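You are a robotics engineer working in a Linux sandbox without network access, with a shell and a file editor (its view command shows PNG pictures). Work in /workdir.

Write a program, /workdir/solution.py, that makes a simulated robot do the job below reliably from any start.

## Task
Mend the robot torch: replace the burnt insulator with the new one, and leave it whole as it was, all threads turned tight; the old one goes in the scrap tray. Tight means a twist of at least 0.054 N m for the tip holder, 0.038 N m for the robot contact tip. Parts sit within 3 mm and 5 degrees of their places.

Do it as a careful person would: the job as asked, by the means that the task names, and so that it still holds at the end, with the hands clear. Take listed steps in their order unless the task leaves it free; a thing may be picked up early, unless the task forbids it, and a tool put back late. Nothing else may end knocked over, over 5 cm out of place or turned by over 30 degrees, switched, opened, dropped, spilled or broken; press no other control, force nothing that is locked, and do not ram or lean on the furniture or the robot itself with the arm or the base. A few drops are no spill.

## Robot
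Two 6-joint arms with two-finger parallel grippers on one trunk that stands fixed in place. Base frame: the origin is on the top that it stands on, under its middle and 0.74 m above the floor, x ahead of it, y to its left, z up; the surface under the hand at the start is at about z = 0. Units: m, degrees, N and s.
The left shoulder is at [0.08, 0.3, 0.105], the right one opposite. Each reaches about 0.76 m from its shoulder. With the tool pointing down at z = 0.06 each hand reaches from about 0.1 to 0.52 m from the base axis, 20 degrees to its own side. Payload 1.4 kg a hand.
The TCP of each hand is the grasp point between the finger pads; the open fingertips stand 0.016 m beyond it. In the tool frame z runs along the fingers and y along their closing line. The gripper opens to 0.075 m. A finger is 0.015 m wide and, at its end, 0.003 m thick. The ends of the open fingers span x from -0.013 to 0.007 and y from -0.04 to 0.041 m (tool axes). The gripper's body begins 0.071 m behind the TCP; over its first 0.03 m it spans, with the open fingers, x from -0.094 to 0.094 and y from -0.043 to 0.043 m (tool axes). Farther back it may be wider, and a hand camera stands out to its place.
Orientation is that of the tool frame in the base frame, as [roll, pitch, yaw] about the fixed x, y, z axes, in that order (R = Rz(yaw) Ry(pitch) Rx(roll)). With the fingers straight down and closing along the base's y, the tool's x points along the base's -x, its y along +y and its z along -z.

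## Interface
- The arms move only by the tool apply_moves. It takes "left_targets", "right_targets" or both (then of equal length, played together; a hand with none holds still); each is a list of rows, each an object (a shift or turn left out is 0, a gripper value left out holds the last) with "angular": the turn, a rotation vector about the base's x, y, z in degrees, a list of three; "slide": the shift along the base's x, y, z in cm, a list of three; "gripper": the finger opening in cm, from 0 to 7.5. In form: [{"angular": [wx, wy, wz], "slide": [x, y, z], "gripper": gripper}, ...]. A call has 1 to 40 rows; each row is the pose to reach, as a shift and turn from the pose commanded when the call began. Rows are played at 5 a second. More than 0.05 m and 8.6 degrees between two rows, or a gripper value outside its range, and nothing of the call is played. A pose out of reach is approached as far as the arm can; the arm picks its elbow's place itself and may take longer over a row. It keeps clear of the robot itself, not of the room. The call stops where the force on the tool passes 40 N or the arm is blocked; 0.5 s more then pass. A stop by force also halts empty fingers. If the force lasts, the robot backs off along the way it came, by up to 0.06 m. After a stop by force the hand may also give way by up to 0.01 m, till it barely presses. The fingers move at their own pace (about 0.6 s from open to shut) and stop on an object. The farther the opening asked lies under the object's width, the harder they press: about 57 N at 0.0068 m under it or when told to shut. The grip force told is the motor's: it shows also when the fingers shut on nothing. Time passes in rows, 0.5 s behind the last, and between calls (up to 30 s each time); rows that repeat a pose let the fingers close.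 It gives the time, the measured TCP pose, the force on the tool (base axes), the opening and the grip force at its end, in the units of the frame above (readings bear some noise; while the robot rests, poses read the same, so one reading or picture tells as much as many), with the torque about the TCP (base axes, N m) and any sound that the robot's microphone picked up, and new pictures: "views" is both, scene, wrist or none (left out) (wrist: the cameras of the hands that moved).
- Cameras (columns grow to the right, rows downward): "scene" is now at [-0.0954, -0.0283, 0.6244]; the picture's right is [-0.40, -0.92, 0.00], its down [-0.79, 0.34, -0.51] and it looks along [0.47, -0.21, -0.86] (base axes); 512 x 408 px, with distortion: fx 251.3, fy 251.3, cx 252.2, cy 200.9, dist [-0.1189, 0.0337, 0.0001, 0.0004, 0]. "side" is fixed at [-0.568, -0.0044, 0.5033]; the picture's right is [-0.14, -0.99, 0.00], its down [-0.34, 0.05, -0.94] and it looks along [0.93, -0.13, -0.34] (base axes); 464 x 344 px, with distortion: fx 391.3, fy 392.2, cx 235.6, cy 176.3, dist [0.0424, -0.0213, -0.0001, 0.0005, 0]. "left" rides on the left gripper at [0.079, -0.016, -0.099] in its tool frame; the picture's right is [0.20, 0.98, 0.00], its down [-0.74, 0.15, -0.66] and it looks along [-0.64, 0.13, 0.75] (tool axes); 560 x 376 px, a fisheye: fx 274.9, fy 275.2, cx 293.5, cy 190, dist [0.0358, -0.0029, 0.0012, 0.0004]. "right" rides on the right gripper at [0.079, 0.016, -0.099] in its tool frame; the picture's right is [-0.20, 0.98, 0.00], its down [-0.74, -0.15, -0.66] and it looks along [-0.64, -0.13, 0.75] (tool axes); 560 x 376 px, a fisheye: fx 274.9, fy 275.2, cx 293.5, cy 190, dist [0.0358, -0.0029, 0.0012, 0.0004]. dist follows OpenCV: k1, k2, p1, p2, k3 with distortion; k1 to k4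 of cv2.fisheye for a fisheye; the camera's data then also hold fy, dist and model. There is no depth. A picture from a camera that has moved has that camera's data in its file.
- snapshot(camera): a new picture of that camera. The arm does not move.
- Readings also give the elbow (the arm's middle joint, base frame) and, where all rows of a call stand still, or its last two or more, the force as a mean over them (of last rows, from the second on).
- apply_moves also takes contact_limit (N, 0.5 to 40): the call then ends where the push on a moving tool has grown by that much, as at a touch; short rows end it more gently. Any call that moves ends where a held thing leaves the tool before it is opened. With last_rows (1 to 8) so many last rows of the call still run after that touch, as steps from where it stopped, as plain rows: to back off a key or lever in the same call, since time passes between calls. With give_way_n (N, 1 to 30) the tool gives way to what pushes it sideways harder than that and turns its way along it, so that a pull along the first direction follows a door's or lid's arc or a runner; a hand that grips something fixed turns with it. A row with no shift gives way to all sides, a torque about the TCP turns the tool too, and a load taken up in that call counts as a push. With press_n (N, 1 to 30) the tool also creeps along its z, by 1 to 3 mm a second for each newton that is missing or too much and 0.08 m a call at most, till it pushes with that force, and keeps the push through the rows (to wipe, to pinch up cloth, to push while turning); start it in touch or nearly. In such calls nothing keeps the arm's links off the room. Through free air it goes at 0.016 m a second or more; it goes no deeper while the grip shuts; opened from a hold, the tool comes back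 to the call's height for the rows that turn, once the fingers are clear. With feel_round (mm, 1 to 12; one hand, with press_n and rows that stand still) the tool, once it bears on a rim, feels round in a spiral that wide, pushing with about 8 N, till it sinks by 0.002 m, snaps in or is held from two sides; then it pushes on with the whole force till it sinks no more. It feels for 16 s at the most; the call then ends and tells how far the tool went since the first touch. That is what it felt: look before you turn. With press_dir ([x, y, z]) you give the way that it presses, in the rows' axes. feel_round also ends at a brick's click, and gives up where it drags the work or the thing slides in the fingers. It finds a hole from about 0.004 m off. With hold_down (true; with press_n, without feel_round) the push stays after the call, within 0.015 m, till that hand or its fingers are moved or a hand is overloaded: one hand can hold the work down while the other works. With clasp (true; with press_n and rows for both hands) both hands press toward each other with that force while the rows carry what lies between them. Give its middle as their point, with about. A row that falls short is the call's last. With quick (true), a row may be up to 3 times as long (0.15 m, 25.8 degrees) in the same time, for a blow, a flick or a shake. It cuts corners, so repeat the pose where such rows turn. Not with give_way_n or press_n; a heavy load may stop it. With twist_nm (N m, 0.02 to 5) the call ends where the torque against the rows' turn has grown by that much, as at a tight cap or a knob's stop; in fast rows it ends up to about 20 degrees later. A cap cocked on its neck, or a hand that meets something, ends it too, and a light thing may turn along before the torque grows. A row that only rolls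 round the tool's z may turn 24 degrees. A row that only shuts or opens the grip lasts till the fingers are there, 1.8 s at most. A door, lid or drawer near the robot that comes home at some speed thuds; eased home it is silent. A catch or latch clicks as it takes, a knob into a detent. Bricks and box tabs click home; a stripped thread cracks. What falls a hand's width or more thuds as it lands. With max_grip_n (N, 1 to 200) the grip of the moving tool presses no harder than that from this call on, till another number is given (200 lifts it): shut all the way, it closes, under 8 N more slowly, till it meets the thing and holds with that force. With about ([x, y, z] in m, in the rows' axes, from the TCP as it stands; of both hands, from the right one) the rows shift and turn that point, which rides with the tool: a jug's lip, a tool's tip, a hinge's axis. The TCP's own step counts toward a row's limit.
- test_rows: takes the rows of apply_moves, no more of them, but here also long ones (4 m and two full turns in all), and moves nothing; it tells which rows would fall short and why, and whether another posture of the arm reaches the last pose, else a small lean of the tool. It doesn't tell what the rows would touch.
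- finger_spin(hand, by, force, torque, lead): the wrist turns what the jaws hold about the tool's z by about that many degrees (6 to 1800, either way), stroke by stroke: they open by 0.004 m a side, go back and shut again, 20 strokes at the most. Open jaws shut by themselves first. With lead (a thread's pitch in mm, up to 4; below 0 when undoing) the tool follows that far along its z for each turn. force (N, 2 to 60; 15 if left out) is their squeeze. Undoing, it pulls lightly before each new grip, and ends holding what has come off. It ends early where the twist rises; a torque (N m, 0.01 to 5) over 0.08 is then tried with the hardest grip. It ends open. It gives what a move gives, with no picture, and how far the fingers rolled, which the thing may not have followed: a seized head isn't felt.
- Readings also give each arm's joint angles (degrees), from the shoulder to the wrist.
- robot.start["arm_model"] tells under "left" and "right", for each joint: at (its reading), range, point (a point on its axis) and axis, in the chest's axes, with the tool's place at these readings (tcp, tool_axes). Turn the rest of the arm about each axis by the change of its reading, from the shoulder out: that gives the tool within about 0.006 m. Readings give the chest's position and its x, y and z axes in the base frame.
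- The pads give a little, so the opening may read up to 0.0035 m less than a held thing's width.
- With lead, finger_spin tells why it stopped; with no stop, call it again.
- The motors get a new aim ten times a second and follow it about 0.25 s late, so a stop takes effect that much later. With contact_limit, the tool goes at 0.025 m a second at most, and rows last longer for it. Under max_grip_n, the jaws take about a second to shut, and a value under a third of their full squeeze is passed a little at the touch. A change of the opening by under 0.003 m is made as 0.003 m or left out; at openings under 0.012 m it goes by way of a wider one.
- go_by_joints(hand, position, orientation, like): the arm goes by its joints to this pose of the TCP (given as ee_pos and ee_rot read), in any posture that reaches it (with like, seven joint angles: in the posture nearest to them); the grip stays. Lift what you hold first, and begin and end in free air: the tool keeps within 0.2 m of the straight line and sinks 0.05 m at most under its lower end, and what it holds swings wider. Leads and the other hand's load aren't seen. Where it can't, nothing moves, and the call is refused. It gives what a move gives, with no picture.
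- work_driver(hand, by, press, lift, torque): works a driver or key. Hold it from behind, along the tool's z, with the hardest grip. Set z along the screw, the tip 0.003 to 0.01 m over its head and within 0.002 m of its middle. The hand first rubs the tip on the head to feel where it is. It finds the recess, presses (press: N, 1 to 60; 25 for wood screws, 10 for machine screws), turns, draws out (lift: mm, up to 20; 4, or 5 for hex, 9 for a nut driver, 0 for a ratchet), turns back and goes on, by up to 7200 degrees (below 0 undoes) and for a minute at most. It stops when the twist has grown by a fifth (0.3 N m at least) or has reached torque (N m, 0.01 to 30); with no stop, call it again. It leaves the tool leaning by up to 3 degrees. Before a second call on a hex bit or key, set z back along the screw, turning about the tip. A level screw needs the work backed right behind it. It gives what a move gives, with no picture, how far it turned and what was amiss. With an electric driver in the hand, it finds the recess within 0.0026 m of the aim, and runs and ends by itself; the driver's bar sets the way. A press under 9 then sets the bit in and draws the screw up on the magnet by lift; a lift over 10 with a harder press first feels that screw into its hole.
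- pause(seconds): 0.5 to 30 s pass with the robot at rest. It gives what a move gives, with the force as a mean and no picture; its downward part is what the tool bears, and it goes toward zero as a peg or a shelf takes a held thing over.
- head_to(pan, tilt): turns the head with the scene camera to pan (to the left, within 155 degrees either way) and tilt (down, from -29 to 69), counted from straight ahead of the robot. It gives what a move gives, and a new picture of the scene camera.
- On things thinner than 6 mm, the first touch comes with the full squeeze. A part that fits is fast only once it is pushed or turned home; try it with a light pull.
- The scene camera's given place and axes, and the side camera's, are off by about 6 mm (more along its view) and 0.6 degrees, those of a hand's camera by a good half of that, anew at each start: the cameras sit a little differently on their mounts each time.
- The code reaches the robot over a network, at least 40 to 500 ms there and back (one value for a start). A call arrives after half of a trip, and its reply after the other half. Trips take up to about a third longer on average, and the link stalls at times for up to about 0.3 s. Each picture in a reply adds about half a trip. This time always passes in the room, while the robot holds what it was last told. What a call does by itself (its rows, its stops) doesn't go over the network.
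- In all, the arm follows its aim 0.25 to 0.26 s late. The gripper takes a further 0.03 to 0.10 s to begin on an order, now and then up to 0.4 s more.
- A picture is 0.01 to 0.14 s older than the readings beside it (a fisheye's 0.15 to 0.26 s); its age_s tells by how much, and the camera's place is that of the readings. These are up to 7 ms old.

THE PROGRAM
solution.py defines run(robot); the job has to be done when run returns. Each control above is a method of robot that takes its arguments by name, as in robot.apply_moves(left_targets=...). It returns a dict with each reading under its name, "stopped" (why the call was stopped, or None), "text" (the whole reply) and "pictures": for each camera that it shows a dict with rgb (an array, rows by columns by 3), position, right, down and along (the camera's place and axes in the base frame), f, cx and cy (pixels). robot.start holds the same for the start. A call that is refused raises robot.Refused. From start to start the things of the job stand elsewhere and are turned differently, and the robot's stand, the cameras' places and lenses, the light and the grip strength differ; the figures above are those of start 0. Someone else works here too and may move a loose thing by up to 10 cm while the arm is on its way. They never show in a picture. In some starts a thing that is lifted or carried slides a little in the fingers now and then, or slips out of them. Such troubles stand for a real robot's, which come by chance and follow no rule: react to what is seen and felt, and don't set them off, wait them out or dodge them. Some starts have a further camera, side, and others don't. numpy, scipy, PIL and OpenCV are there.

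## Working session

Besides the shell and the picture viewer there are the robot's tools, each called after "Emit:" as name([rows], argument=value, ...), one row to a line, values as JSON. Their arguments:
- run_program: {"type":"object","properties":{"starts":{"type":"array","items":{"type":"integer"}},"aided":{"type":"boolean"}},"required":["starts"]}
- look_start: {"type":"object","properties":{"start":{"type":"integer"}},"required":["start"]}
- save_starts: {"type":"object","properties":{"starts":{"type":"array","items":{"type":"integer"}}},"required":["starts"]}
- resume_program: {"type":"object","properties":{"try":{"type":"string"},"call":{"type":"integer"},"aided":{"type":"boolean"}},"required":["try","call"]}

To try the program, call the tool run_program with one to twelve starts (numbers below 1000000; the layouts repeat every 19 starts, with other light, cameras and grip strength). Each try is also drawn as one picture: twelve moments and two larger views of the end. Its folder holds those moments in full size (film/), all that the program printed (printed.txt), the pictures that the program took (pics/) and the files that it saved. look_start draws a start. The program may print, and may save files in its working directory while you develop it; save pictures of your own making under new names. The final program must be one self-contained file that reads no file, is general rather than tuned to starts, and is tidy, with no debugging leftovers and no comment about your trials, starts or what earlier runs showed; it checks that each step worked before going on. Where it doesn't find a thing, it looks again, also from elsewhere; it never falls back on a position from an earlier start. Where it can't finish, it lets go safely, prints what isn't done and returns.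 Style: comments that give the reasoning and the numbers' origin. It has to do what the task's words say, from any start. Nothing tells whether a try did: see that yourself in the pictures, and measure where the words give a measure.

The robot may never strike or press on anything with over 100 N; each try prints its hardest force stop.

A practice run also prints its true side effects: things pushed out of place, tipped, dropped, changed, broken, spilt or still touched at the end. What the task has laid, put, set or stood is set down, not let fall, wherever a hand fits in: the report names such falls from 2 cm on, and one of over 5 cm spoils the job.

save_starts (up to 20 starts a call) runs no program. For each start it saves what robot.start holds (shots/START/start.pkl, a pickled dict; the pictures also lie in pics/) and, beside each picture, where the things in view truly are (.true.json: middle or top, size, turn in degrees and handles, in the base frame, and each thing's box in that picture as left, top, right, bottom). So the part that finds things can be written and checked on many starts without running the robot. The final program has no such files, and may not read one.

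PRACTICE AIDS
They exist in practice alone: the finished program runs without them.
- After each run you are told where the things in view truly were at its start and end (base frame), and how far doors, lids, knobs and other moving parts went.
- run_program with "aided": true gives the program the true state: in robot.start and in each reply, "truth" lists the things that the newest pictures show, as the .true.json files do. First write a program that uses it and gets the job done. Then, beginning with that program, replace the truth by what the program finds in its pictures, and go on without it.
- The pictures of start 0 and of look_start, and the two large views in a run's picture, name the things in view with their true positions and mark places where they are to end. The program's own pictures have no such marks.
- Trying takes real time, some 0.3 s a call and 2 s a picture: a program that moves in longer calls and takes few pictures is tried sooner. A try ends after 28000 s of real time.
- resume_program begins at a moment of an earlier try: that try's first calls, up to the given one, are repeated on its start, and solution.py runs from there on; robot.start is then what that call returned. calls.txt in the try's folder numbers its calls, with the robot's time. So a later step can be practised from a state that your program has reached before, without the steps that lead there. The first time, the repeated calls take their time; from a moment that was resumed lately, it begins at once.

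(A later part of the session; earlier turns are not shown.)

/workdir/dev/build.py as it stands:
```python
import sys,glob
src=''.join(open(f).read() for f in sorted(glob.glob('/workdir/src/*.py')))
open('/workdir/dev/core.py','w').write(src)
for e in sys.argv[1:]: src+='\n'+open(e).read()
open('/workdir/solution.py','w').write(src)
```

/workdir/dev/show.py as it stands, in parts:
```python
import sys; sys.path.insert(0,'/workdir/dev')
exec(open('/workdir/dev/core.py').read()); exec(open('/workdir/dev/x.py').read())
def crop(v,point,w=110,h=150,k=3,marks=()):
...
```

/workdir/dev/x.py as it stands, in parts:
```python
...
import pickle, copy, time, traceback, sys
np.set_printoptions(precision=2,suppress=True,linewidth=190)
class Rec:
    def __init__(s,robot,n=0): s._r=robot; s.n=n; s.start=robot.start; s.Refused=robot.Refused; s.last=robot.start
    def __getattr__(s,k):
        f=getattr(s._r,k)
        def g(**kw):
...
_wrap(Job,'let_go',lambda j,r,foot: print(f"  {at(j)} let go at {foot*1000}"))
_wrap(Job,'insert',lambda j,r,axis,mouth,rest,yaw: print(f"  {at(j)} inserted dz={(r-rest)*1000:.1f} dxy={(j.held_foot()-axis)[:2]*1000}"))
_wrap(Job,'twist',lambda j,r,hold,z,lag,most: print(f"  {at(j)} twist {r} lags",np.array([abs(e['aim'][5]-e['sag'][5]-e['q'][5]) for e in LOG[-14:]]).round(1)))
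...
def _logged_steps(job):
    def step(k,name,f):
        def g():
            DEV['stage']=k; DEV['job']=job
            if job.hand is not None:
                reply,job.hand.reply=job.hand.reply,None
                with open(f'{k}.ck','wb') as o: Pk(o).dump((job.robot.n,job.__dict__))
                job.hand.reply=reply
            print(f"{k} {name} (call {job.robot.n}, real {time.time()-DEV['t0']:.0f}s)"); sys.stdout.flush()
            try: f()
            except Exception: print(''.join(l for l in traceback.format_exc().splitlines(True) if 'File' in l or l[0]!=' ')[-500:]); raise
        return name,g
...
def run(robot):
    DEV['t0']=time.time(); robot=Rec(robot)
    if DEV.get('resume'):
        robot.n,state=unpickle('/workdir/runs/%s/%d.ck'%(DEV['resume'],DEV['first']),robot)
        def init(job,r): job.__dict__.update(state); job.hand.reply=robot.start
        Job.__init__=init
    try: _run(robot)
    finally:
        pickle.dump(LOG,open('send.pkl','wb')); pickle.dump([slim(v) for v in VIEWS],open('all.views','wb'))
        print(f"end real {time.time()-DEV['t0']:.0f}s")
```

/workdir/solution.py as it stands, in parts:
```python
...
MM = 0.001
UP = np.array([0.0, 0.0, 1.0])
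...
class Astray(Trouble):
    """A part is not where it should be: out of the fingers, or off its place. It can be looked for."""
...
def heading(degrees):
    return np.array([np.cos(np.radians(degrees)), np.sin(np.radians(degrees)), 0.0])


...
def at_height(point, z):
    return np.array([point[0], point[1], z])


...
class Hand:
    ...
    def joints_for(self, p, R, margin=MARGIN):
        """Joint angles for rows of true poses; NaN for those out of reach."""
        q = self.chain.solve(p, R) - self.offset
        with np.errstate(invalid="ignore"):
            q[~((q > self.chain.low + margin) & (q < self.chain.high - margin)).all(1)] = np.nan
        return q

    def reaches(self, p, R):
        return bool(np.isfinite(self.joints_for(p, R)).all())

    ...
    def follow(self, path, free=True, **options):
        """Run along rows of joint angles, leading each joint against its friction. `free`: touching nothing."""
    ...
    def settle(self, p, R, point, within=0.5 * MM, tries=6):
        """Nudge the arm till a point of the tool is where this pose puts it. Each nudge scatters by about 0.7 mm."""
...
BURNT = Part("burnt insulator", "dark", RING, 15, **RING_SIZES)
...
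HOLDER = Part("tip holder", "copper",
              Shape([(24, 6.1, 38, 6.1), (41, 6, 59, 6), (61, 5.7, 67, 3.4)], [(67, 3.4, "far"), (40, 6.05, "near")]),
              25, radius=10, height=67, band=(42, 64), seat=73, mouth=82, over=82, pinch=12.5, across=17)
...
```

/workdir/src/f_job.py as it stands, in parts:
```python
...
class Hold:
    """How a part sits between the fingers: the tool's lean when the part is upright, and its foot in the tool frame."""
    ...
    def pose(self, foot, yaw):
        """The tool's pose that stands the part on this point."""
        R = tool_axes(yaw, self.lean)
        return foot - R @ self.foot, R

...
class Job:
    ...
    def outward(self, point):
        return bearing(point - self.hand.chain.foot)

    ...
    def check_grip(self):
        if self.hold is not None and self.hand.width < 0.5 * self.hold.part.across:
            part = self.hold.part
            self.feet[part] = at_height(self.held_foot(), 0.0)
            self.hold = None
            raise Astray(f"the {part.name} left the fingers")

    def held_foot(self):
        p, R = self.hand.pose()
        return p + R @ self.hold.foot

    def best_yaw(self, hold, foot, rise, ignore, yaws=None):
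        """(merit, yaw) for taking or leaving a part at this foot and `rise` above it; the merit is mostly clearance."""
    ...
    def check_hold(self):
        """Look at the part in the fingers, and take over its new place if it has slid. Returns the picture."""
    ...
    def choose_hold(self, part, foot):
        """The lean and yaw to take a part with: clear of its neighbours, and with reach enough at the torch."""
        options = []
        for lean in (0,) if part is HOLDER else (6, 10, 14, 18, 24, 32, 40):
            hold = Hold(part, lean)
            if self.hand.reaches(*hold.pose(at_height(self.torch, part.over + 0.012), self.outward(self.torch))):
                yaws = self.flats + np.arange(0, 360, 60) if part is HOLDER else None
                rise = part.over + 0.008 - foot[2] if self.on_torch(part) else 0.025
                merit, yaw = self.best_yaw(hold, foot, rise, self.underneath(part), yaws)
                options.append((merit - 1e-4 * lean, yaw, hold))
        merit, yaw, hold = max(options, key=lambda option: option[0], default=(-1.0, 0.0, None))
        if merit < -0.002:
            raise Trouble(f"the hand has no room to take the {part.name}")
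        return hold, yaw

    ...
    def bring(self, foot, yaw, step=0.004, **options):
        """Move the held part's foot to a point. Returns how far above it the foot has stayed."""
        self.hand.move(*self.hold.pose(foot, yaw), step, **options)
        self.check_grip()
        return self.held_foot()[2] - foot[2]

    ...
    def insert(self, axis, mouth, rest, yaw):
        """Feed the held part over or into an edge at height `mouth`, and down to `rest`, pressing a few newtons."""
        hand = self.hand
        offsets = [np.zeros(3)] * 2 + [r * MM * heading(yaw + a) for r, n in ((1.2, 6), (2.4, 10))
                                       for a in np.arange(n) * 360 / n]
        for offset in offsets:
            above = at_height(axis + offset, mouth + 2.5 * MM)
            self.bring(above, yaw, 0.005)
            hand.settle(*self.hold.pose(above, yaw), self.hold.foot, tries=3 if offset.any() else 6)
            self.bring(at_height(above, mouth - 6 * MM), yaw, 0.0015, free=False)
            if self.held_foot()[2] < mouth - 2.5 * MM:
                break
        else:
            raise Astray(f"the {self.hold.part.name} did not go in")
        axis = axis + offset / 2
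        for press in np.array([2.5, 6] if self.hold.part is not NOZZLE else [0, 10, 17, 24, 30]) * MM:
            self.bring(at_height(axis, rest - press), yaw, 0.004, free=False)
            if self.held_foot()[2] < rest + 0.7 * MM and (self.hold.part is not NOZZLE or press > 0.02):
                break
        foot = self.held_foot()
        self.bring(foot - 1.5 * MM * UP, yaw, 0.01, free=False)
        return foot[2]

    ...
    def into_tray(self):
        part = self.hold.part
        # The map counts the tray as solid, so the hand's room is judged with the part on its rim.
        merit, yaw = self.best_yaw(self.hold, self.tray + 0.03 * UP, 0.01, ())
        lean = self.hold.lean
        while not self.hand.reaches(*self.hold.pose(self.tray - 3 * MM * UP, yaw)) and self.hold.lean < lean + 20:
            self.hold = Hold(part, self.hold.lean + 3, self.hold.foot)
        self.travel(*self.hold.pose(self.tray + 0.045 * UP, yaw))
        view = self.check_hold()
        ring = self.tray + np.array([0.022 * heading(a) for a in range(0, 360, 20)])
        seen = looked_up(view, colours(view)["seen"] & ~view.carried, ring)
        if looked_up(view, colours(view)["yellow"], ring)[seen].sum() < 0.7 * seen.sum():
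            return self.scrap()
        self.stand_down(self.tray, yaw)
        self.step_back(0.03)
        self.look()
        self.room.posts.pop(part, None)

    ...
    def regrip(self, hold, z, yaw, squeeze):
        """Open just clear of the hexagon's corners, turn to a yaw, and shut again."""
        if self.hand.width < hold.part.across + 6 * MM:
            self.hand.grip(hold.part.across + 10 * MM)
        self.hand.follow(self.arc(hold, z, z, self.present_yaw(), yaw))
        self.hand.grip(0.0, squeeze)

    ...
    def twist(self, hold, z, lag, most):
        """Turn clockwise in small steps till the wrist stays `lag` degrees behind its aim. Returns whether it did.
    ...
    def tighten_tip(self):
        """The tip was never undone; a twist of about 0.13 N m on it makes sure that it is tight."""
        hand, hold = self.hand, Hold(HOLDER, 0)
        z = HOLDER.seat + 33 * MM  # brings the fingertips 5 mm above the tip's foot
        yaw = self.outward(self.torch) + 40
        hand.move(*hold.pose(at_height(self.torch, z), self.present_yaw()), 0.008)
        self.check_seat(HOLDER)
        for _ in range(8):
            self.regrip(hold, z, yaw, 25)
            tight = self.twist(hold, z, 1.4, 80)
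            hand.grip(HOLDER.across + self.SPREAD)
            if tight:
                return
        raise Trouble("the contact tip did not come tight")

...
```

View /workdir/pics/a.png

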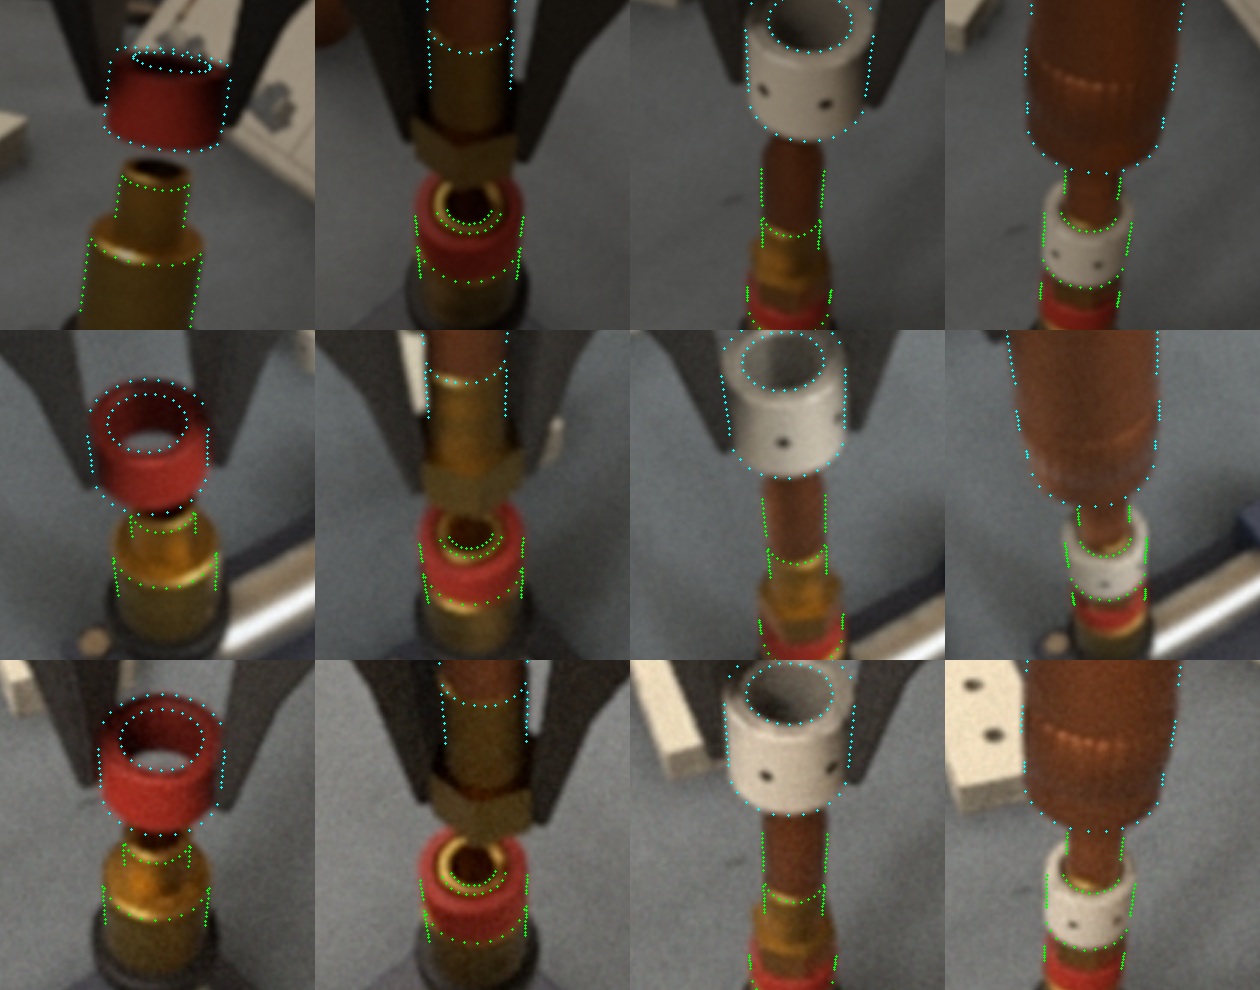

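```bash
cd /workdir && python3 - <<'E'
p='src/f_job.py'; s=open(p).read()
a=s.index('        offsets = [np.zeros(3)] * 2'); b=s.index('        for press in np.array([2.5, 6]')
s=s[:a]+'''        entered = lambda: self.held_foot()[2] < mouth - 2.5 * MM
        for attempt in range(5):
            if attempt:
                self.bring(at_height(axis, mouth + 0.009), yaw, free=False)
                self.check_hold()
            above, below = at_height(axis, mouth + 2.5 * MM), at_height(axis, mouth - 5.5 * MM)
            self.bring(above, yaw, 0.005)
            hand.settle(*self.hold.pose(above, yaw), self.hold.foot)
            self.bring(below, yaw, 0.0015, free=False)
            # Resting on the edge, it is rubbed round in widening circles till it drops in.
            for radius in np.array([1.2, 1.8, 2.4, 3.0, 3.6, 4.2]) * MM:
                if not entered():
                    p, R = self.hold.pose(below, yaw)
                    circle = [p + radius * heading(yaw + 90 * attempt + a) for a in range(0, 391, 30)]
                    hand.follow(hand.joints_for(np.array(circle + [p]), R, margin=0.0), free=False)
                    self.check_grip()
            self.seen_insert = attempt
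            if entered():
                break
        else:
            raise Astray(f"the {self.hold.part.name} did not go in")
        axis = (axis + self.held_foot()) / 2
'''+s[b:]
s=s.replace('''        lean = self.hold.lean
        while not self.hand.reaches(*self.hold.pose(self.tray - 3 * MM * UP, yaw)) and self.hold.lean < lean + 20:
            self.hold = Hold(part, self.hold.lean + 3, self.hold.foot)
''','')
s=s.replace('''        options = []
        for lean in (0,) if part is HOLDER else (6, 10, 14, 18, 24, 32, 40):
            hold = Hold(part, lean)
            if self.hand.reaches(*hold.pose(at_height(self.torch, part.over + 0.012), self.outward(self.torch))):
''','''        goals = [at_height(self.torch, part.over + 0.012)]
        if part is BURNT:
            goals.append(at_height(self.tray + 0.02 * heading(self.outward(self.tray)), 0.055))
        options = []
        for lean in (0,) if part is HOLDER else (6, 10, 14, 18, 24, 32, 40):
            hold = Hold(part, lean)
            if all(self.hand.reaches(*hold.pose(goal, self.outward(goal))) for goal in goals):
''')
s=s.replace('''            self.regrip(hold, z, yaw, 25)
            tight = self.twist(hold, z, 1.4, 80)''','''            self.regrip(hold, z, yaw, 40)
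            tight = self.twist(hold, z, 1.1, 80)''')
s=s.replace("""        merit, yaw = self.best_yaw(self.hold, self.tray + 0.03 * UP, 0.01, ())""","""        merit, yaw = self.best_yaw(self.hold, self.tray + 0.03 * UP, 0.017, ())""")
open(p,'w').write(s)
p='dev/x.py'; s=open(p).read()
s=s.replace("np.set_printoptions(precision=2,suppress=True,linewidth=190)","""np.set_printoptions(precision=2,suppress=True,linewidth=190)
import builtins
def log(*a):
    with open('log.txt','a') as f: builtins.print(*a,file=f)
def say(*a): log('>>>',*a); builtins.print(*a)""")
s=s.replace("print(f","log(f").replace("print(''.join","log(''.join").replace("builtins.log","builtins.print")
s=s.replace("    DEV['t0']=time.time(); robot=Rec(robot)","    DEV['t0']=time.time(); robot=Rec(robot); globals()['print']=say")
s=s.replace('''inserted dz={(r-rest)*1000:.1f}''','''inserted round {j.seen_insert} dz={(r-rest)*1000:.1f}''')
open(p,'w').write(s)
E
grep -n "print" dev/x.py | cut -c1-120; python3 dev/build.py dev/x.py && python3 -c "exec(open('solution.py').read())"
```

```text
3:np.set_printoptions(precision=2,suppress=True,linewidth=190)
6:    with open('log.txt','a') as f: builtins.print(*a,file=f)
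7:def say(*a): log('>>>',*a); builtins.print(*a)
84:    DEV['t0']=time.time(); robot=Rec(robot); globals()['print']=say
```

Emit:
run_program(starts=[1016,1029,2041,3307,4512,5666,7013,8888,10450,23456,54321,123457], aided=true)

```text
start 1016: the program ran to its end; ended at 656 s after 268 calls; force stops 0; side effects: none; picture: runs/019_start1016/film.png
truly, at the start (base frame, m): new insulator middle [0.237, -0.32, 0.006], turned 92.0 degrees; long gas nozzle middle [0.299, -0.182, 0.095], turned -45.0 degrees; scrap top [0.445, -0.44, 0.004], turned -18.0 degrees; magnifying glass middle [0.204, 0.43, 0.009], turned -20.0 degrees; scrap tray middle [0.445, -0.44, 0.013], turned -18.0 degrees; parts block middle [0.258, -0.068, 0.009], turned -53.0 degrees; leaflet middle [0.49, 0.047, 0.133], turned -50.0 degrees
truly, at the end (base frame, m): new insulator middle [0.299, -0.182, 0.076], turned 80.0 degrees; robot contact tip middle [0.299, -0.182, 0.123], turned -39.0 degrees; long gas nozzle middle [0.299, -0.182, 0.095], turned -32.0 degrees; burnt insulator middle [0.443, -0.436, 0.01], turned -92.0 degrees; scrap top [0.445, -0.44, 0.004], turned -18.0 degrees; magnifying glass middle [0.204, 0.43, 0.009], turned -20.0 degrees; parts block middle [0.258, -0.068, 0.009], turned -53.0 degrees; leaflet middle [0.49, 0.047, 0.133], turned -50.0 degrees; scrap tray middle [0.445, -0.44, 0.013], turned -18.0 degrees
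The torch is mended.

start 1029: the program ran to its end; ended at 624 s after 272 calls; force stops 0; side effects: none; picture: runs/019_start1029/film.png
truly, at the start (base frame, m): new insulator middle [0.404, 0.118, 0.006], turned 137.0 degrees; robot contact tip middle [0.384, 0.267, 0.123], turned -135.0 degrees; long gas nozzle middle [0.384, 0.267, 0.095], turned -135.0 degrees; scrap top [0.286, -0.013, 0.004], turned -157.0 degrees; scrap tray middle [0.286, -0.013, 0.013], turned -157.0 degrees; parts block middle [0.503, 0.417, 0.009], turned -152.0 degrees; leaflet middle [0.637, 0.081, 0.133], turned -140.0 degrees
truly, at the end (base frame, m): new insulator middle [0.384, 0.267, 0.076], turned 115.0 degrees; robot contact tip middle [0.384, 0.267, 0.123], turned 48.0 degrees; long gas nozzle middle [0.385, 0.266, 0.1], turned -52.0 degrees; burnt insulator middle [0.281, -0.016, 0.01], turned 172.0 degrees; scrap top [0.286, -0.013, 0.004], turned -157.0 degrees; scrap tray middle [0.286, -0.013, 0.013], turned -157.0 degrees; parts block middle [0.503, 0.417, 0.009], turned -152.0 degrees; leaflet middle [0.637, 0.081, 0.133], turned -140.0 degrees
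The torch is mended.

start 2041: the program ran to its end; ended at 564 s after 254 calls; force stops 0; side effects: none; picture: runs/019_start2041/film.png
truly, at the start (base frame, m): new insulator middle [0.28, 0.241, 0.006], turned -105.0 degrees; robot contact tip middle [0.313, 0.196, 0.123], turned -135.0 degrees; long gas nozzle middle [0.313, 0.196, 0.095], turned -135.0 degrees; scrap top [0.147, 0.137, 0.004], turned -112.0 degrees; parts block middle [0.484, 0.141, 0.009], turned -134.0 degrees; scrap tray middle [0.147, 0.137, 0.013], turned -112.0 degrees; leaflet middle [0.528, -0.051, 0.133], turned -137.0 degrees
truly, at the end (base frame, m): new insulator middle [0.314, 0.196, 0.076], turned -69.0 degrees; robot contact tip middle [0.313, 0.196, 0.123], turned -149.0 degrees; long gas nozzle middle [0.314, 0.196, 0.095], turned -131.0 degrees; burnt insulator middle [0.149, 0.143, 0.01], turned -174.0 degrees; scrap top [0.147, 0.137, 0.004], turned -112.0 degrees; parts block middle [0.484, 0.141, 0.009], turned -134.0 degrees; scrap tray middle [0.147, 0.137, 0.013], turned -112.0 degrees; leaflet middle [0.528, -0.051, 0.133], turned -137.0 degrees
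The torch is mended.

start 3307: the program ran to its end; ended at 560 s after 252 calls; force stops 0; side effects: none; picture: runs/019_start3307/film.png
truly, at the start (base frame, m): new insulator middle [0.298, 0.248, 0.006], turned 111.0 degrees; robot contact tip middle [0.384, 0.267, 0.123], turned -135.0 degrees; long gas nozzle middle [0.384, 0.267, 0.095], turned -135.0 degrees; scrap top [0.215, 0.157, 0.004], turned -137.0 degrees; scrap tray middle [0.215, 0.157, 0.013], turned -137.0 degrees; leaflet middle [0.654, 0.124, 0.133], turned -155.0 degrees
truly, at the end (base frame, m): new insulator middle [0.384, 0.266, 0.076], turned 160.0 degrees; gas diffuser middle [0.351, 0.111, 0.009], turned 136.0 degrees; tip holder middle [0.216, 0.318, 0.02], turned -100.0 degrees; robot contact tip middle [0.216, 0.318, 0.05], turned -100.0 degrees; long gas nozzle middle [0.326, 0.387, 0.047], turned -117.0 degrees; burnt insulator middle [0.218, 0.156, 0.01], turned -171.0 degrees; scrap top [0.215, 0.157, 0.004], turned -137.0 degrees; scrap tray middle [0.215, 0.157, 0.013], turned -137.0 degrees; parts block middle [0.585, 0.391, 0.009], turned -101.0 degrees; leaflet middle [0.654, 0.124, 0.133], turned -155.0 degrees
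the tip holder did not go in; trying again
Stopped: the tip holder did not go in. Not done: screw in the tip holder; tighten the contact tip; fit the diffuser; push on the nozzle.

start 4512: the program ran to its end; ended at 247 s after 108 calls; force stops 0; side effects: none; picture: runs/019_start4512/film.png
truly, at the start (base frame, m): new insulator middle [0.237, -0.32, 0.006], turned 92.0 degrees; long gas nozzle middle [0.299, -0.182, 0.095], turned -45.0 degrees; scrap top [0.445, -0.44, 0.004], turned -18.0 degrees; magnifying glass middle [0.204, 0.43, 0.009], turned -20.0 degrees; scrap tray middle [0.445, -0.44, 0.013], turned -18.0 degrees; parts block middle [0.258, -0.068, 0.009], turned -53.0 degrees; leaflet middle [0.49, 0.047, 0.133], turned -50.0 degrees
truly, at the end (base frame, m): new insulator middle [0.237, -0.32, 0.006], turned 92.0 degrees; gas diffuser middle [0.379, -0.074, 0.009], turned -82.0 degrees; tip holder middle [0.329, -0.078, 0.008], turned -117.0 degrees; robot contact tip middle [0.302, -0.066, 0.007], turned -117.0 degrees; long gas nozzle middle [0.165, -0.176, 0.047], turned 39.0 degrees; burnt insulator middle [0.299, -0.182, 0.076], turned -45.0 degrees; scrap top [0.445, -0.44, 0.004], turned -18.0 degrees; magnifying glass middle [0.204, 0.43, 0.009], turned -20.0 degrees; parts block middle [0.258, -0.068, 0.009], turned -53.0 degrees; leaflet middle [0.49, 0.047, 0.133], turned -50.0 degrees; scrap tray middle [0.445, -0.44, 0.013], turned -18.0 degrees
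the tip holder left the fingers; trying again
Stopped: the fingers did not close on the tip holder. Not done: unscrew the tip holder; put the burnt insulator in the tray; fit the new insulator; screw in the tip holder; tighten the contact tip; fit the diffuser; push on the nozzle.

start 5666: the program ran to its end; ended at 591 s after 258 calls; force stops 0; side effects: none; picture: runs/019_start5666/film.png
truly, at the start (base frame, m): new insulator middle [0.164, -0.002, 0.006], turned -40.0 degrees; robot contact tip middle [0.299, -0.182, 0.123], turned -45.0 degrees; long gas nozzle middle [0.299, -0.182, 0.095], turned -45.0 degrees; scrap top [0.383, -0.119, 0.004], turned -124.0 degrees; scrap tray middle [0.383, -0.119, 0.013], turned -124.0 degrees; parts block middle [0.257, 0.037, 0.009], turned -40.0 degrees; magnifying glass middle [0.204, 0.43, 0.009], turned -20.0 degrees; leaflet middle [0.617, -0.059, 0.133], turned -49.0 degrees
truly, at the end (base frame, m): new insulator middle [0.3, -0.182, 0.076], turned -55.0 degrees; robot contact tip middle [0.299, -0.182, 0.123], turned 143.0 degrees; long gas nozzle middle [0.3, -0.182, 0.095], turned -47.0 degrees; burnt insulator middle [0.388, -0.119, 0.01], turned -41.0 degrees; scrap top [0.383, -0.119, 0.004], turned -124.0 degrees; scrap tray middle [0.383, -0.119, 0.013], turned -124.0 degrees; parts block middle [0.257, 0.037, 0.009], turned -40.0 degrees; magnifying glass middle [0.204, 0.43, 0.009], turned -20.0 degrees; leaflet middle [0.617, -0.059, 0.133], turned -49.0 degrees
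The torch is mended.

start 7013: the program ran to its end; ended at 337 s after 129 calls; force stops 0; side effects: none; picture: runs/019_start7013/film.png
truly, at the start (base frame, m): new insulator middle [0.194, -0.192, 0.006], turned 143.0 degrees; robot contact tip middle [0.299, -0.182, 0.123], turned -45.0 degrees; long gas nozzle middle [0.299, -0.182, 0.095], turned -45.0 degrees; scrap top [0.46, -0.398, 0.004], turned -47.0 degrees; scrap tray middle [0.46, -0.398, 0.013], turned -47.0 degrees; leaflet middle [0.554, -0.094, 0.133], turned -55.0 degrees; magnifying glass middle [0.204, 0.43, 0.009], turned -20.0 degrees; parts block middle [0.192, -0.055, 0.009], turned -22.0 degrees
truly, at the end (base frame, m): new insulator middle [0.194, -0.192, 0.006], turned 143.0 degrees; gas diffuser middle [0.374, -0.081, 0.01], turned -156.0 degrees; tip holder middle [0.367, -0.06, 0.008], turned -157.0 degrees; robot contact tip middle [0.355, -0.034, 0.007], turned -157.0 degrees; long gas nozzle middle [0.319, -0.314, 0.047], turned -77.0 degrees; burnt insulator middle [0.299, -0.182, 0.076], turned -48.0 degrees; scrap top [0.46, -0.398, 0.004], turned -47.0 degrees; parts block middle [0.192, -0.055, 0.009], turned -22.0 degrees; leaflet middle [0.554, -0.094, 0.133], turned -55.0 degrees; magnifying glass middle [0.204, 0.43, 0.009], turned -20.0 degrees; scrap tray middle [0.46, -0.398, 0.013], turned -47.0 degrees
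the tip holder left the fingers; trying again
Stopped: the fingers did not close on the tip holder. Not done: unscrew the tip holder; put the burnt insulator in the tray; fit the new insulator; screw in the tip holder; tighten the contact tip; fit the diffuser; push on the nozzle.

start 8888: the program ran to its end; ended at 337 s after 153 calls; force stops 0; side effects: none; picture: runs/019_start8888/film.png
truly, at the start (base frame, m): new insulator middle [0.186, -0.187, 0.006], turned -27.0 degrees; robot contact tip middle [0.299, -0.182, 0.123], turned -45.0 degrees; long gas nozzle middle [0.299, -0.182, 0.095], turned -45.0 degrees; scrap top [0.371, -0.414, 0.004], turned -50.0 degrees; scrap tray middle [0.371, -0.414, 0.013], turned -50.0 degrees; magnifying glass middle [0.204, 0.43, 0.009], turned -20.0 degrees; leaflet middle [0.514, 0.048, 0.133], turned -36.0 degrees; parts block middle [0.177, -0.032, 0.009], turned -81.0 degrees
truly, at the end (base frame, m): new insulator middle [0.142, -0.256, 0.006], turned -6.0 degrees; gas diffuser middle [0.38, -0.073, 0.009], turned -82.0 degrees; tip holder middle [0.38, -0.074, 0.029], turned 21.0 degrees; robot contact tip middle [0.38, -0.074, 0.058], turned 21.0 degrees; long gas nozzle middle [0.263, -0.309, 0.047], turned -76.0 degrees; burnt insulator middle [0.366, -0.404, 0.01], turned -92.0 degrees; scrap top [0.371, -0.414, 0.004], turned -50.0 degrees; magnifying glass middle [0.204, 0.43, 0.009], turned -20.0 degrees; scrap tray middle [0.371, -0.414, 0.013], turned -50.0 degrees; leaflet middle [0.514, 0.048, 0.133], turned -36.0 degrees; parts block middle [0.177, -0.032, 0.009], turned -81.0 degrees
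Stopped: the new insulator was not found. Not done: fit the new insulator; screw in the tip holder; tighten the contact tip; fit the diffuser; push on the nozzle.

start 10450: the program ran to its end; ended at 562 s after 249 calls; force stops 0; side effects: none; picture: runs/019_start10450/film.png
truly, at the start (base frame, m): new insulator middle [0.179, -0.199, 0.006], turned -111.0 degrees; robot contact tip middle [0.299, -0.182, 0.123], turned -45.0 degrees; long gas nozzle middle [0.299, -0.182, 0.095], turned -45.0 degrees; scrap top [0.372, -0.351, 0.004], turned -22.0 degrees; scrap tray middle [0.372, -0.351, 0.013], turned -22.0 degrees; magnifying glass middle [0.204, 0.43, 0.009], turned -20.0 degrees; parts block middle [0.179, 0.026, 0.009], turned -72.0 degrees; leaflet middle [0.558, -0.009, 0.133], turned -56.0 degrees
truly, at the end (base frame, m): new insulator middle [0.299, -0.182, 0.076], turned 171.0 degrees; robot contact tip middle [0.299, -0.182, 0.123], turned -38.0 degrees; long gas nozzle middle [0.299, -0.182, 0.095], turned -46.0 degrees; burnt insulator middle [0.368, -0.349, 0.01], turned -82.0 degrees; scrap top [0.372, -0.351, 0.004], turned -22.0 degrees; magnifying glass middle [0.204, 0.43, 0.009], turned -20.0 degrees; scrap tray middle [0.372, -0.351, 0.013], turned -22.0 degrees; parts block middle [0.179, 0.026, 0.009], turned -72.0 degrees; leaflet middle [0.558, -0.009, 0.133], turned -56.0 degrees
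The torch is mended.

start 23456: the program ran to its end; ended at 162 s after 74 calls; force stops 0; side effects: none; picture: runs/019_start23456/film.png
truly, at the start (base frame, m): new insulator middle [0.267, -0.253, 0.006], turned -152.0 degrees; robot contact tip middle [0.334, -0.217, 0.123], turned -45.0 degrees; long gas nozzle middle [0.334, -0.217, 0.095], turned -45.0 degrees; magnifying glass middle [0.239, 0.395, 0.009], turned -20.0 degrees; scrap tray middle [0.54, -0.396, 0.013], turned -30.0 degrees; leaflet middle [0.621, -0.15, 0.133], turned -33.0 degrees; parts block middle [0.143, -0.082, 0.009], turned -32.0 degrees
truly, at the end (base frame, m): new insulator middle [0.267, -0.253, 0.006], turned -152.0 degrees; gas diffuser middle [0.335, -0.217, 0.103], turned -45.0 degrees; tip holder middle [0.334, -0.217, 0.093], turned -45.0 degrees; robot contact tip middle [0.334, -0.217, 0.123], turned -45.0 degrees; long gas nozzle middle [0.29, -0.068, 0.014], turned -37.0 degrees; burnt insulator middle [0.335, -0.217, 0.076], turned -45.0 degrees; scrap top [0.54, -0.396, 0.004], turned -30.0 degrees; magnifying glass middle [0.239, 0.395, 0.009], turned -20.0 degrees; parts block middle [0.143, -0.082, 0.009], turned -32.0 degrees; leaflet middle [0.621, -0.15, 0.133], turned -33.0 degrees
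the nozzle did not stay standing; trying again
Stopped: the nozzle was not found. Not done: take off the nozzle; take off the diffuser; unscrew the tip holder; put the burnt insulator in the tray; fit the new insulator; screw in the tip holder; tighten the contact tip; fit the diffuser; push on the nozzle.

start 54321: the program ran to its end; ended at 607 s after 267 calls; force stops 0; side effects: none; picture: runs/019_start54321/film.png
truly, at the start (base frame, m): new insulator middle [0.179, -0.199, 0.006], turned -111.0 degrees; long gas nozzle middle [0.299, -0.182, 0.095], turned -45.0 degrees; scrap top [0.372, -0.351, 0.004], turned -22.0 degrees; scrap tray middle [0.372, -0.351, 0.013], turned -22.0 degrees; magnifying glass middle [0.204, 0.43, 0.009], turned -20.0 degrees; parts block middle [0.179, 0.026, 0.009], turned -72.0 degrees; leaflet middle [0.558, -0.009, 0.133], turned -56.0 degrees
truly, at the end (base frame, m): new insulator middle [0.299, -0.181, 0.076], turned 167.0 degrees; robot contact tip middle [0.299, -0.182, 0.123], turned -38.0 degrees; long gas nozzle middle [0.299, -0.182, 0.095], turned -47.0 degrees; burnt insulator middle [0.371, -0.347, 0.01], turned -82.0 degrees; scrap top [0.372, -0.351, 0.004], turned -22.0 degrees; magnifying glass middle [0.204, 0.43, 0.009], turned -20.0 degrees; scrap tray middle [0.372, -0.351, 0.013], turned -22.0 degrees; parts block middle [0.179, 0.026, 0.009], turned -72.0 degrees; leaflet middle [0.558, -0.009, 0.133], turned -56.0 degrees
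The torch is mended.

start 123457: the program ran to its end; ended at 619 s after 247 calls; force stops 0; side effects: none; picture: runs/019_start123457/film.png
truly, at the start (base frame, m): new insulator middle [0.238, 0.192, 0.006], turned -78.0 degrees; robot contact tip middle [0.384, 0.267, 0.123], turned -135.0 degrees; long gas nozzle middle [0.384, 0.267, 0.095], turned -135.0 degrees; scrap top [0.218, 0.327, 0.004], turned -28.0 degrees; scrap tray middle [0.218, 0.327, 0.013], turned -28.0 degrees; leaflet middle [0.595, -0.025, 0.133], turned -130.0 degrees
truly, at the end (base frame, m): new insulator middle [0.384, 0.267, 0.076], turned 52.0 degrees; gas diffuser middle [0.395, 0.131, 0.009], turned -155.0 degrees; tip holder middle [0.384, 0.266, 0.097], turned 56.0 degrees; robot contact tip middle [0.384, 0.266, 0.127], turned 56.0 degrees; long gas nozzle middle [0.371, 0.403, 0.047], turned -111.0 degrees; burnt insulator middle [0.215, 0.326, 0.01], turned -73.0 degrees; scrap top [0.218, 0.327, 0.004], turned -28.0 degrees; scrap tray middle [0.218, 0.327, 0.013], turned -28.0 degrees; leaflet middle [0.595, -0.025, 0.133], turned -130.0 degrees; parts block middle [0.621, 0.304, 0.009], turned -174.0 degrees
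the tip holder did not go in; trying again
Stopped: the tip holder did not go in. Not done: screw in the tip holder; tighten the contact tip; fit the diffuser; push on the nozzle.
The hand could not be cleared: the tip holder left the fingers.
```

```bash
cd /workdir
for s in 1029 3307 4512 7013; do echo "== $s"; grep -v "^  File" runs/019_start$s/log.txt | cut -c1-175 | grep -v "let go" ; done
```

```text
== 1029
0 find the torch and the parts (call 0, real 0s)
  [27|42s] offset [ 0.    0.52 -0.77  0.02 -2.06  0.55] mount [-8.31 -1.61  3.28  0.03 -0.26 -0.08] torch [375.12 269.89   0.  ] [0.384, 0.267, 0.095] cloud 159
1 take off the nozzle (call 27, real 91s)
  [31|56s] grip nozzle w=26.4 lean 14.1 yaw 0 dfoot [0.18 0.   0.13] at [375.04 269.24  48.  ]
    ![32] t=58.7 ['heard: pop']
  [35|67s] hold nozzle x=[-0.1  -0.1  -4.94 -0.13] +-[0.6  0.59 0.61] share 0.91 foot [221.96 280.52  38.7 ] *[0.232, 0.275, 0.084] y-92.0 t4
2 take off the diffuser (call 41, real 155s)
  [44|84s] grip diffuser w=18.8 lean 6.1 yaw -0 dfoot [0.62 0.   0.86] at [375.07 269.45  94.  ]
  [47|92s] hold diffuser x=[-0.32 -0.17 -1.98  0.05] +-[0.82 0.58 1.06] share 0.75 foot [328.4  389.26  40.95] *[0.336, 0.385, 0.05] y-97.0 t0
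3 unscrew the tip holder (call 53, real 196s)
  [95|224s] unscrewed flats 14.9 w=15.6 dfoot [0.   0.   0.19]
  [101|238s] hold tip holder x=[ 1.14 -0.09 -1.67  0.09] +-[1.47 0.75 1.49] share 0.76 foot [348.47 404.68  30.8 ] *[0.356, 0.399, 0.051] y-13.0 t0
  [105|244s] inserted round 0 dz=-0.8 dxy=[1.65 0.18]
4 put the burnt insulator in the tray (call 108, real 419s)
  [112|256s] grip burnt insulator w=18.8 lean 6.0 yaw -0 dfoot [0.56 0.   1.13] at [375.11 269.83  70.  ]
  [117|266s] hold burnt insulator x=[-0.75 -0.5  -2.8   0.04] +-[0.87 0.63 1.36] share 0.86 foot [268.61 -12.9   51.31] *[0.281, -0.017, 0.057] y172.0 t1
5 fit the new insulator (call 122, real 457s)
  [133|294s] grip new insulator w=19.2 lean 5.9 yaw 45 dfoot [-0.8   0.   -0.32] at [392.4  119.78   0.32]
  [136|300s] hold new insulator x=[-0.69 -0.71 -1.83 -0.09] +-[0.86 0.69 1.35] share 0.73 foot [376.1  269.95  90.2 ] *[0.386, 0.267, 0.096] y114.0 t0
  [147|332s] hold new insulator x=[-0.8  -0.86 -0.9  -0.04] +-[0.84 0.67 1.31] share 0.87 foot [375.37 270.05  91.67] *[0.385, 0.267, 0.098] y114.0 t1
  [160|363s] inserted round 1 dz=-1.2 dxy=[-1.19  0.57]
  [163|367s] seat new insulator dz=-1.2 share 0.72 colour 0.95 *[0.384, 0.267, 0.076] y115.0 t0
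6 screw in the tip holder (call 163, real 570s)
  [172|383s] grip tip holder w=16.0 lean -0.2 yaw -0 dfoot [-0.04 -0.   -0.05] at [348.85 403.06   9.04]
  [175|390s] hold tip holder x=[-0.02  0.22 -0.21 -0.14] +-[1.43 0.76 1.69] share 0.76 foot [374.56 269.99  88.78] *[0.384, 0.266, 0.109] y48.0 t1
  [180|397s] inserted round 0 dz=-0.0 dxy=[-0.7   0.48]
    ![204] t=499.2 ['stopped in row 25 (left hand): the torque grew by the amount asked; the commanded pose is now the measured one']
  [213|513s] twist True lags [0.1 0.1 0.2 0.1 7.2 0.1 0.7 0.4 1.3 1.2 1.6 1.8 2.9 0.5]
7 tighten the contact tip (call 214, real 781s)
  [216|517s] seat tip holder dz=0.4 share 0.79 colour 0.89 *[0.384, 0.267, 0.093] y48.0 t0
  [221|524s] twist True lags [1.3 1.2 1.6 1.8 2.9 0.5 0.5 0.4 0.4 0.5 0.2 1.1 1.5 0.2]
8 fit the diffuser (call 222, real 795s)
  [230|542s] grip diffuser w=18.8 lean 6.2 yaw 15 dfoot [-0.01  0.    0.84] at [348.35 402.5    0.16]
  [233|548s] hold diffuser x=[-0.43 -0.67 -2.19 -0.08] +-[0.81 0.58 1.09] share 0.82 foot [375.28 270.67 149.55] *[0.385, 0.267, 0.159] y-136.0 t0
  [239|559s] inserted round 0 dz=0.3 dxy=[-0.43  0.01]
  [242|562s] seat diffuser dz=0.1 share 0.54 colour 0.95 *[0.384, 0.266, 0.103] y-137.0 t0
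9 push on the nozzle (call 242, real 844s)
  [252|586s] grip nozzle w=26.0 lean 32.0 yaw -46 dfoot [ 0.21  0.   -0.1 ] at [245.17 297.95   0.76]
  [255|593s] hold nozzle x=[0.6  0.23 0.44 0.03] +-[0.4  0.72 1.19] share 0.86 foot [370.68 272.42 145.18] *[0.38, 0.269, 0.192] y-52.0 t2
  [267|617s] inserted round 0 dz=3.5 dxy=[ 3.02 -0.52]
  [270|621s] seat nozzle dz=6.5 share 0.94 colour 0.95 *[0.385, 0.266, 0.1] y-52.0 t2
>>> The torch is mended.
end real 944s
== 3307
0 find the torch and the parts (call 0, real 0s)
  [27|41s] offset [ 0.    0.81 -0.74 -0.18 -2.5  -1.07] mount [ 3.97 -2.8  -2.33 -0.12 -0.49 -0.08] torch [369.92 262.36   0.  ] [0.384, 0.267, 0.095] cloud 166
1 take off the nozzle (call 27, real 100s)
  [31|55s] grip nozzle w=26.5 lean 13.9 yaw 0 dfoot [-0.04  0.   -0.36] at [369.91 262.25  48.  ]
    ![32] t=57.5 ['heard: pop']
  [35|66s] hold nozzle x=[-2.68 -0.67 -5.07 -0.17] +-[0.61 0.65 0.63] share 0.91 foot [283.67 375.66  38.29] *[0.297, 0.378, 0.081] y-117.0 t3
2 take off the diffuser (call 41, real 167s)
  [44|82s] grip diffuser w=19.1 lean 6.1 yaw -0 dfoot [-0.03  0.   -0.58] at [369.94 262.47  94.  ]
  [47|91s] hold diffuser x=[ 0.07 -1.05 -2.02  0.01] +-[0.83 0.68 1.19] share 0.85 foot [336.02 130.17  40.79] *[0.351, 0.133, 0.05] y135.0 t0
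3 unscrew the tip holder (call 53, real 216s)
  [95|222s] unscrewed flats 12.2 w=15.8 dfoot [ 0.    0.   -0.26]
  [101|238s] hold tip holder x=[ 0.96 -0.19 -1.23  0.  ] +-[1.39 0.9  1.79] share 0.65 foot [336.31 104.9   32.65] *[0.353, 0.11, 0.053] y-109.0 t0
  [109|249s] inserted round 0 dz=-0.7 dxy=[-0.08  1.2 ]
4 put the burnt insulator in the tray (call 112, real 467s)
  [116|261s] grip burnt insulator w=19.1 lean 6.0 yaw -0 dfoot [ 0.07  0.   -0.53] at [369.9  262.15  70.  ]
  [121|270s] hold burnt insulator x=[ 0.24 -0.29 -1.75 -0.19] +-[0.95 0.82 1.48] share 0.57 foot [203.3  150.76  48.21] *[0.219, 0.154, 0.054] y-171.0 t0
5 fit the new insulator (call 126, real 501s)
  [137|297s] grip new insulator w=18.9 lean 39.9 yaw -47 dfoot [-0.77  0.   -0.68] at [284.95 244.19   1.3 ]
  [140|303s] hold new insulator x=[ 0.28 -0.18  1.05 -0.1 ] +-[0.78 0.93 1.24] share 0.55 foot [369.74 263.35  91.46] *[0.383, 0.267, 0.096] y160.0 t1
  [147|313s] inserted round 0 dz=1.0 dxy=[ 1.89 -0.38]
  [150|316s] seat new insulator dz=2.7 share 0.51 colour 0.89 *[0.384, 0.266, 0.076] y160.0 t0
6 screw in the tip holder (call 150, real 554s)
  [159|334s] grip tip holder w=16.0 lean -0.0 yaw -45 dfoot [-0.59  0.    0.36] at [334.86 107.3    8.16]
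  [162|344s] hold tip holder x=[ 0.18 -0.02  0.1   0.  ] +-[2.72 0.99 2.92] share 0.00 foot [371.57 263.54  97.32] *[0.386, 0.269, 0.102] y45.0 t1
  [178|381s] hold tip holder x=[ 0.23 -0.02  0.13  0.  ] +-[2.74 0.99 2.92] share 0.00 foot [369.72 260.63  89.16] *[0.384, 0.267, 0.097] y32.0 t0
  [194|418s] hold tip holder x=[ 0.02 -0.    0.01  0.  ] +-[2.44 0.98 2.84] share 0.00 foot [369.53 260.55  89.29] *[0.384, 0.267, 0.097] y33.0 t0
  [210|455s] hold tip holder x=[0. 0. 0. 0.] +-[3. 1. 3.] share 0.00 foot [369.68 261.06  89.15] *[0.384, 0.267, 0.097] y33.0 t0
  [226|491s] hold tip holder x=[ 0.08 -0.01  0.04  0.  ] +-[2.22 0.98 2.78] share 0.00 foot [369.59 260.87  89.03] *[0.384, 0.267, 0.097] y32.0 t0
>>> the tip holder did not go in; trying again
Traceback (most recent call last):
<run_path>.Astray: the tip holder did not go in

>>> Stopped: the tip holder did not go in. Not done: screw in the tip holder; tighten the contact tip; fit the diffuser; push on the nozzle.
  [242|535s] hold tip holder x=[0. 0. 0. 0.] +-[3. 1. 3.] share 0.00 foot [187.57 294.83  32.16] *[0.204, 0.296, 0.038] y-49.0 t1
  [244|544s] hold tip holder x=[0. 0. 0. 0.] +-[3. 1. 3.] share 0.00 foot [185.95 338.32  36.47] *[0.2, 0.339, 0.042] y-99.0 t0
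end real 1078s
== 4512
0 find the torch and the parts (call 0, real 0s)
  [27|42s] offset [ 0.    0.59 -0.66  1.41  0.31 -3.06] mount [-3.13 -3.45  4.54 -0.   -0.23 -0.03] torch [ 301.02 -196.08    0.  ] [0.299, -0.182, 0.095] cloud 154
1 take off the nozzle (call 27, real 90s)
  [31|56s] grip nozzle w=26.2 lean 9.9 yaw 0 dfoot [ 0.1   0.   -0.41] at [ 301.05 -196.15   48.  ]
    ![32] t=58.6 ['heard: pop']
  [35|68s] hold nozzle x=[ 0.37 -0.06 -1.19  0.03] +-[0.6  0.66 0.71] share 0.91 foot [ 174.11 -213.46   39.42] *[0.173, -0.2, 0.086] y38.0 t1
2 take off the diffuser (call 41, real 154s)
  [46|89s] grip diffuser w=19.0 lean 6.0 yaw 0 dfoot [-0.32  0.   -0.1 ] at [ 300.93 -195.9    94.  ]
  [49|96s] hold diffuser x=[-0.64 -0.26 -1.7  -0.15] +-[0.75 0.59 1.03] share 0.77 foot [356.58 -84.79  41.76] *[0.353, -0.069, 0.051] y-82.0 t0
3 unscrew the tip holder (call 55, real 206s)
  [92|213s] unscrewed flats 46.2 w=15.5 dfoot [ 0.    0.   -0.48]
    ![93] t=217.9 ['stopped in row 17 (right hand): the held thing left the tool; the commanded pose is now the measured one']
>>> the tip holder left the fingers; trying again
Traceback (most recent call last):
<run_path>.Trouble: the fingers did not close on the tip holder

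>>> Stopped: the fingers did not close on the tip holder. Not done: unscrew the tip holder; put the burnt insulator in the tray; fit the new insulator; screw in the tip holder
end real 397s
== 7013
0 find the torch and the parts (call 0, real 0s)
  [27|50s] offset [-0.    0.17 -0.35  1.42 -1.02 -4.24] mount [ 2.92  3.11 -4.09 -0.19 -0.01 -0.21] torch [ 290.18 -178.86    0.  ] [0.299, -0.182, 0.095] cloud 159
1 take off the nozzle (call 27, real 98s)
  [31|65s] grip nozzle w=26.2 lean 10.1 yaw 0 dfoot [0.7  0.   0.73] at [ 290.08 -178.67   48.  ]
    ![32] t=68.2 ['heard: pop']
  [35|77s] hold nozzle x=[ 0.36  0.17 -1.87  0.04] +-[0.65 0.64 0.63] share 0.92 foot [ 282.93 -310.77   38.89] *[0.291, -0.312, 0.086] y-77.0 t1
2 take off the diffuser (call 41, real 166s)
  [44|97s] grip diffuser w=18.9 lean 6.1 yaw 0 dfoot [0.04 0.   1.2 ] at [ 290.02 -178.56   94.  ]
  [47|107s] hold diffuser x=[-0.3  -0.31 -2.17 -0.17] +-[0.84 0.63 1.13] share 0.69 foot [347.5  -68.43  41.65] *[0.357, -0.071, 0.051] y43.0 t0
3 unscrew the tip holder (call 53, real 217s)
  [95|252s] unscrewed flats 45.5 w=15.8 dfoot [0.   0.   0.35]
  [101|268s] hold tip holder x=[0. 0. 0. 0.] +-[3. 1. 3.] share 0.00 foot [334.57 -46.7   36.41] *[0.341, -0.044, 0.031] y154.0 t24
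    ![114] t=303.5 ['stopped in row 8 (right hand): the held thing left the tool; the commanded pose is now the measured one']
>>> the tip holder left the fingers; trying again
Traceback (most recent call last):
<run_path>.Trouble: the fingers did not close on the tip holder

>>> Stopped: the fingers did not close on the tip holder. Not done: unscrew the tip holder; put the burnt insulator in the tray; fit the new insulator; screw in the tip holder
end real 528s
```

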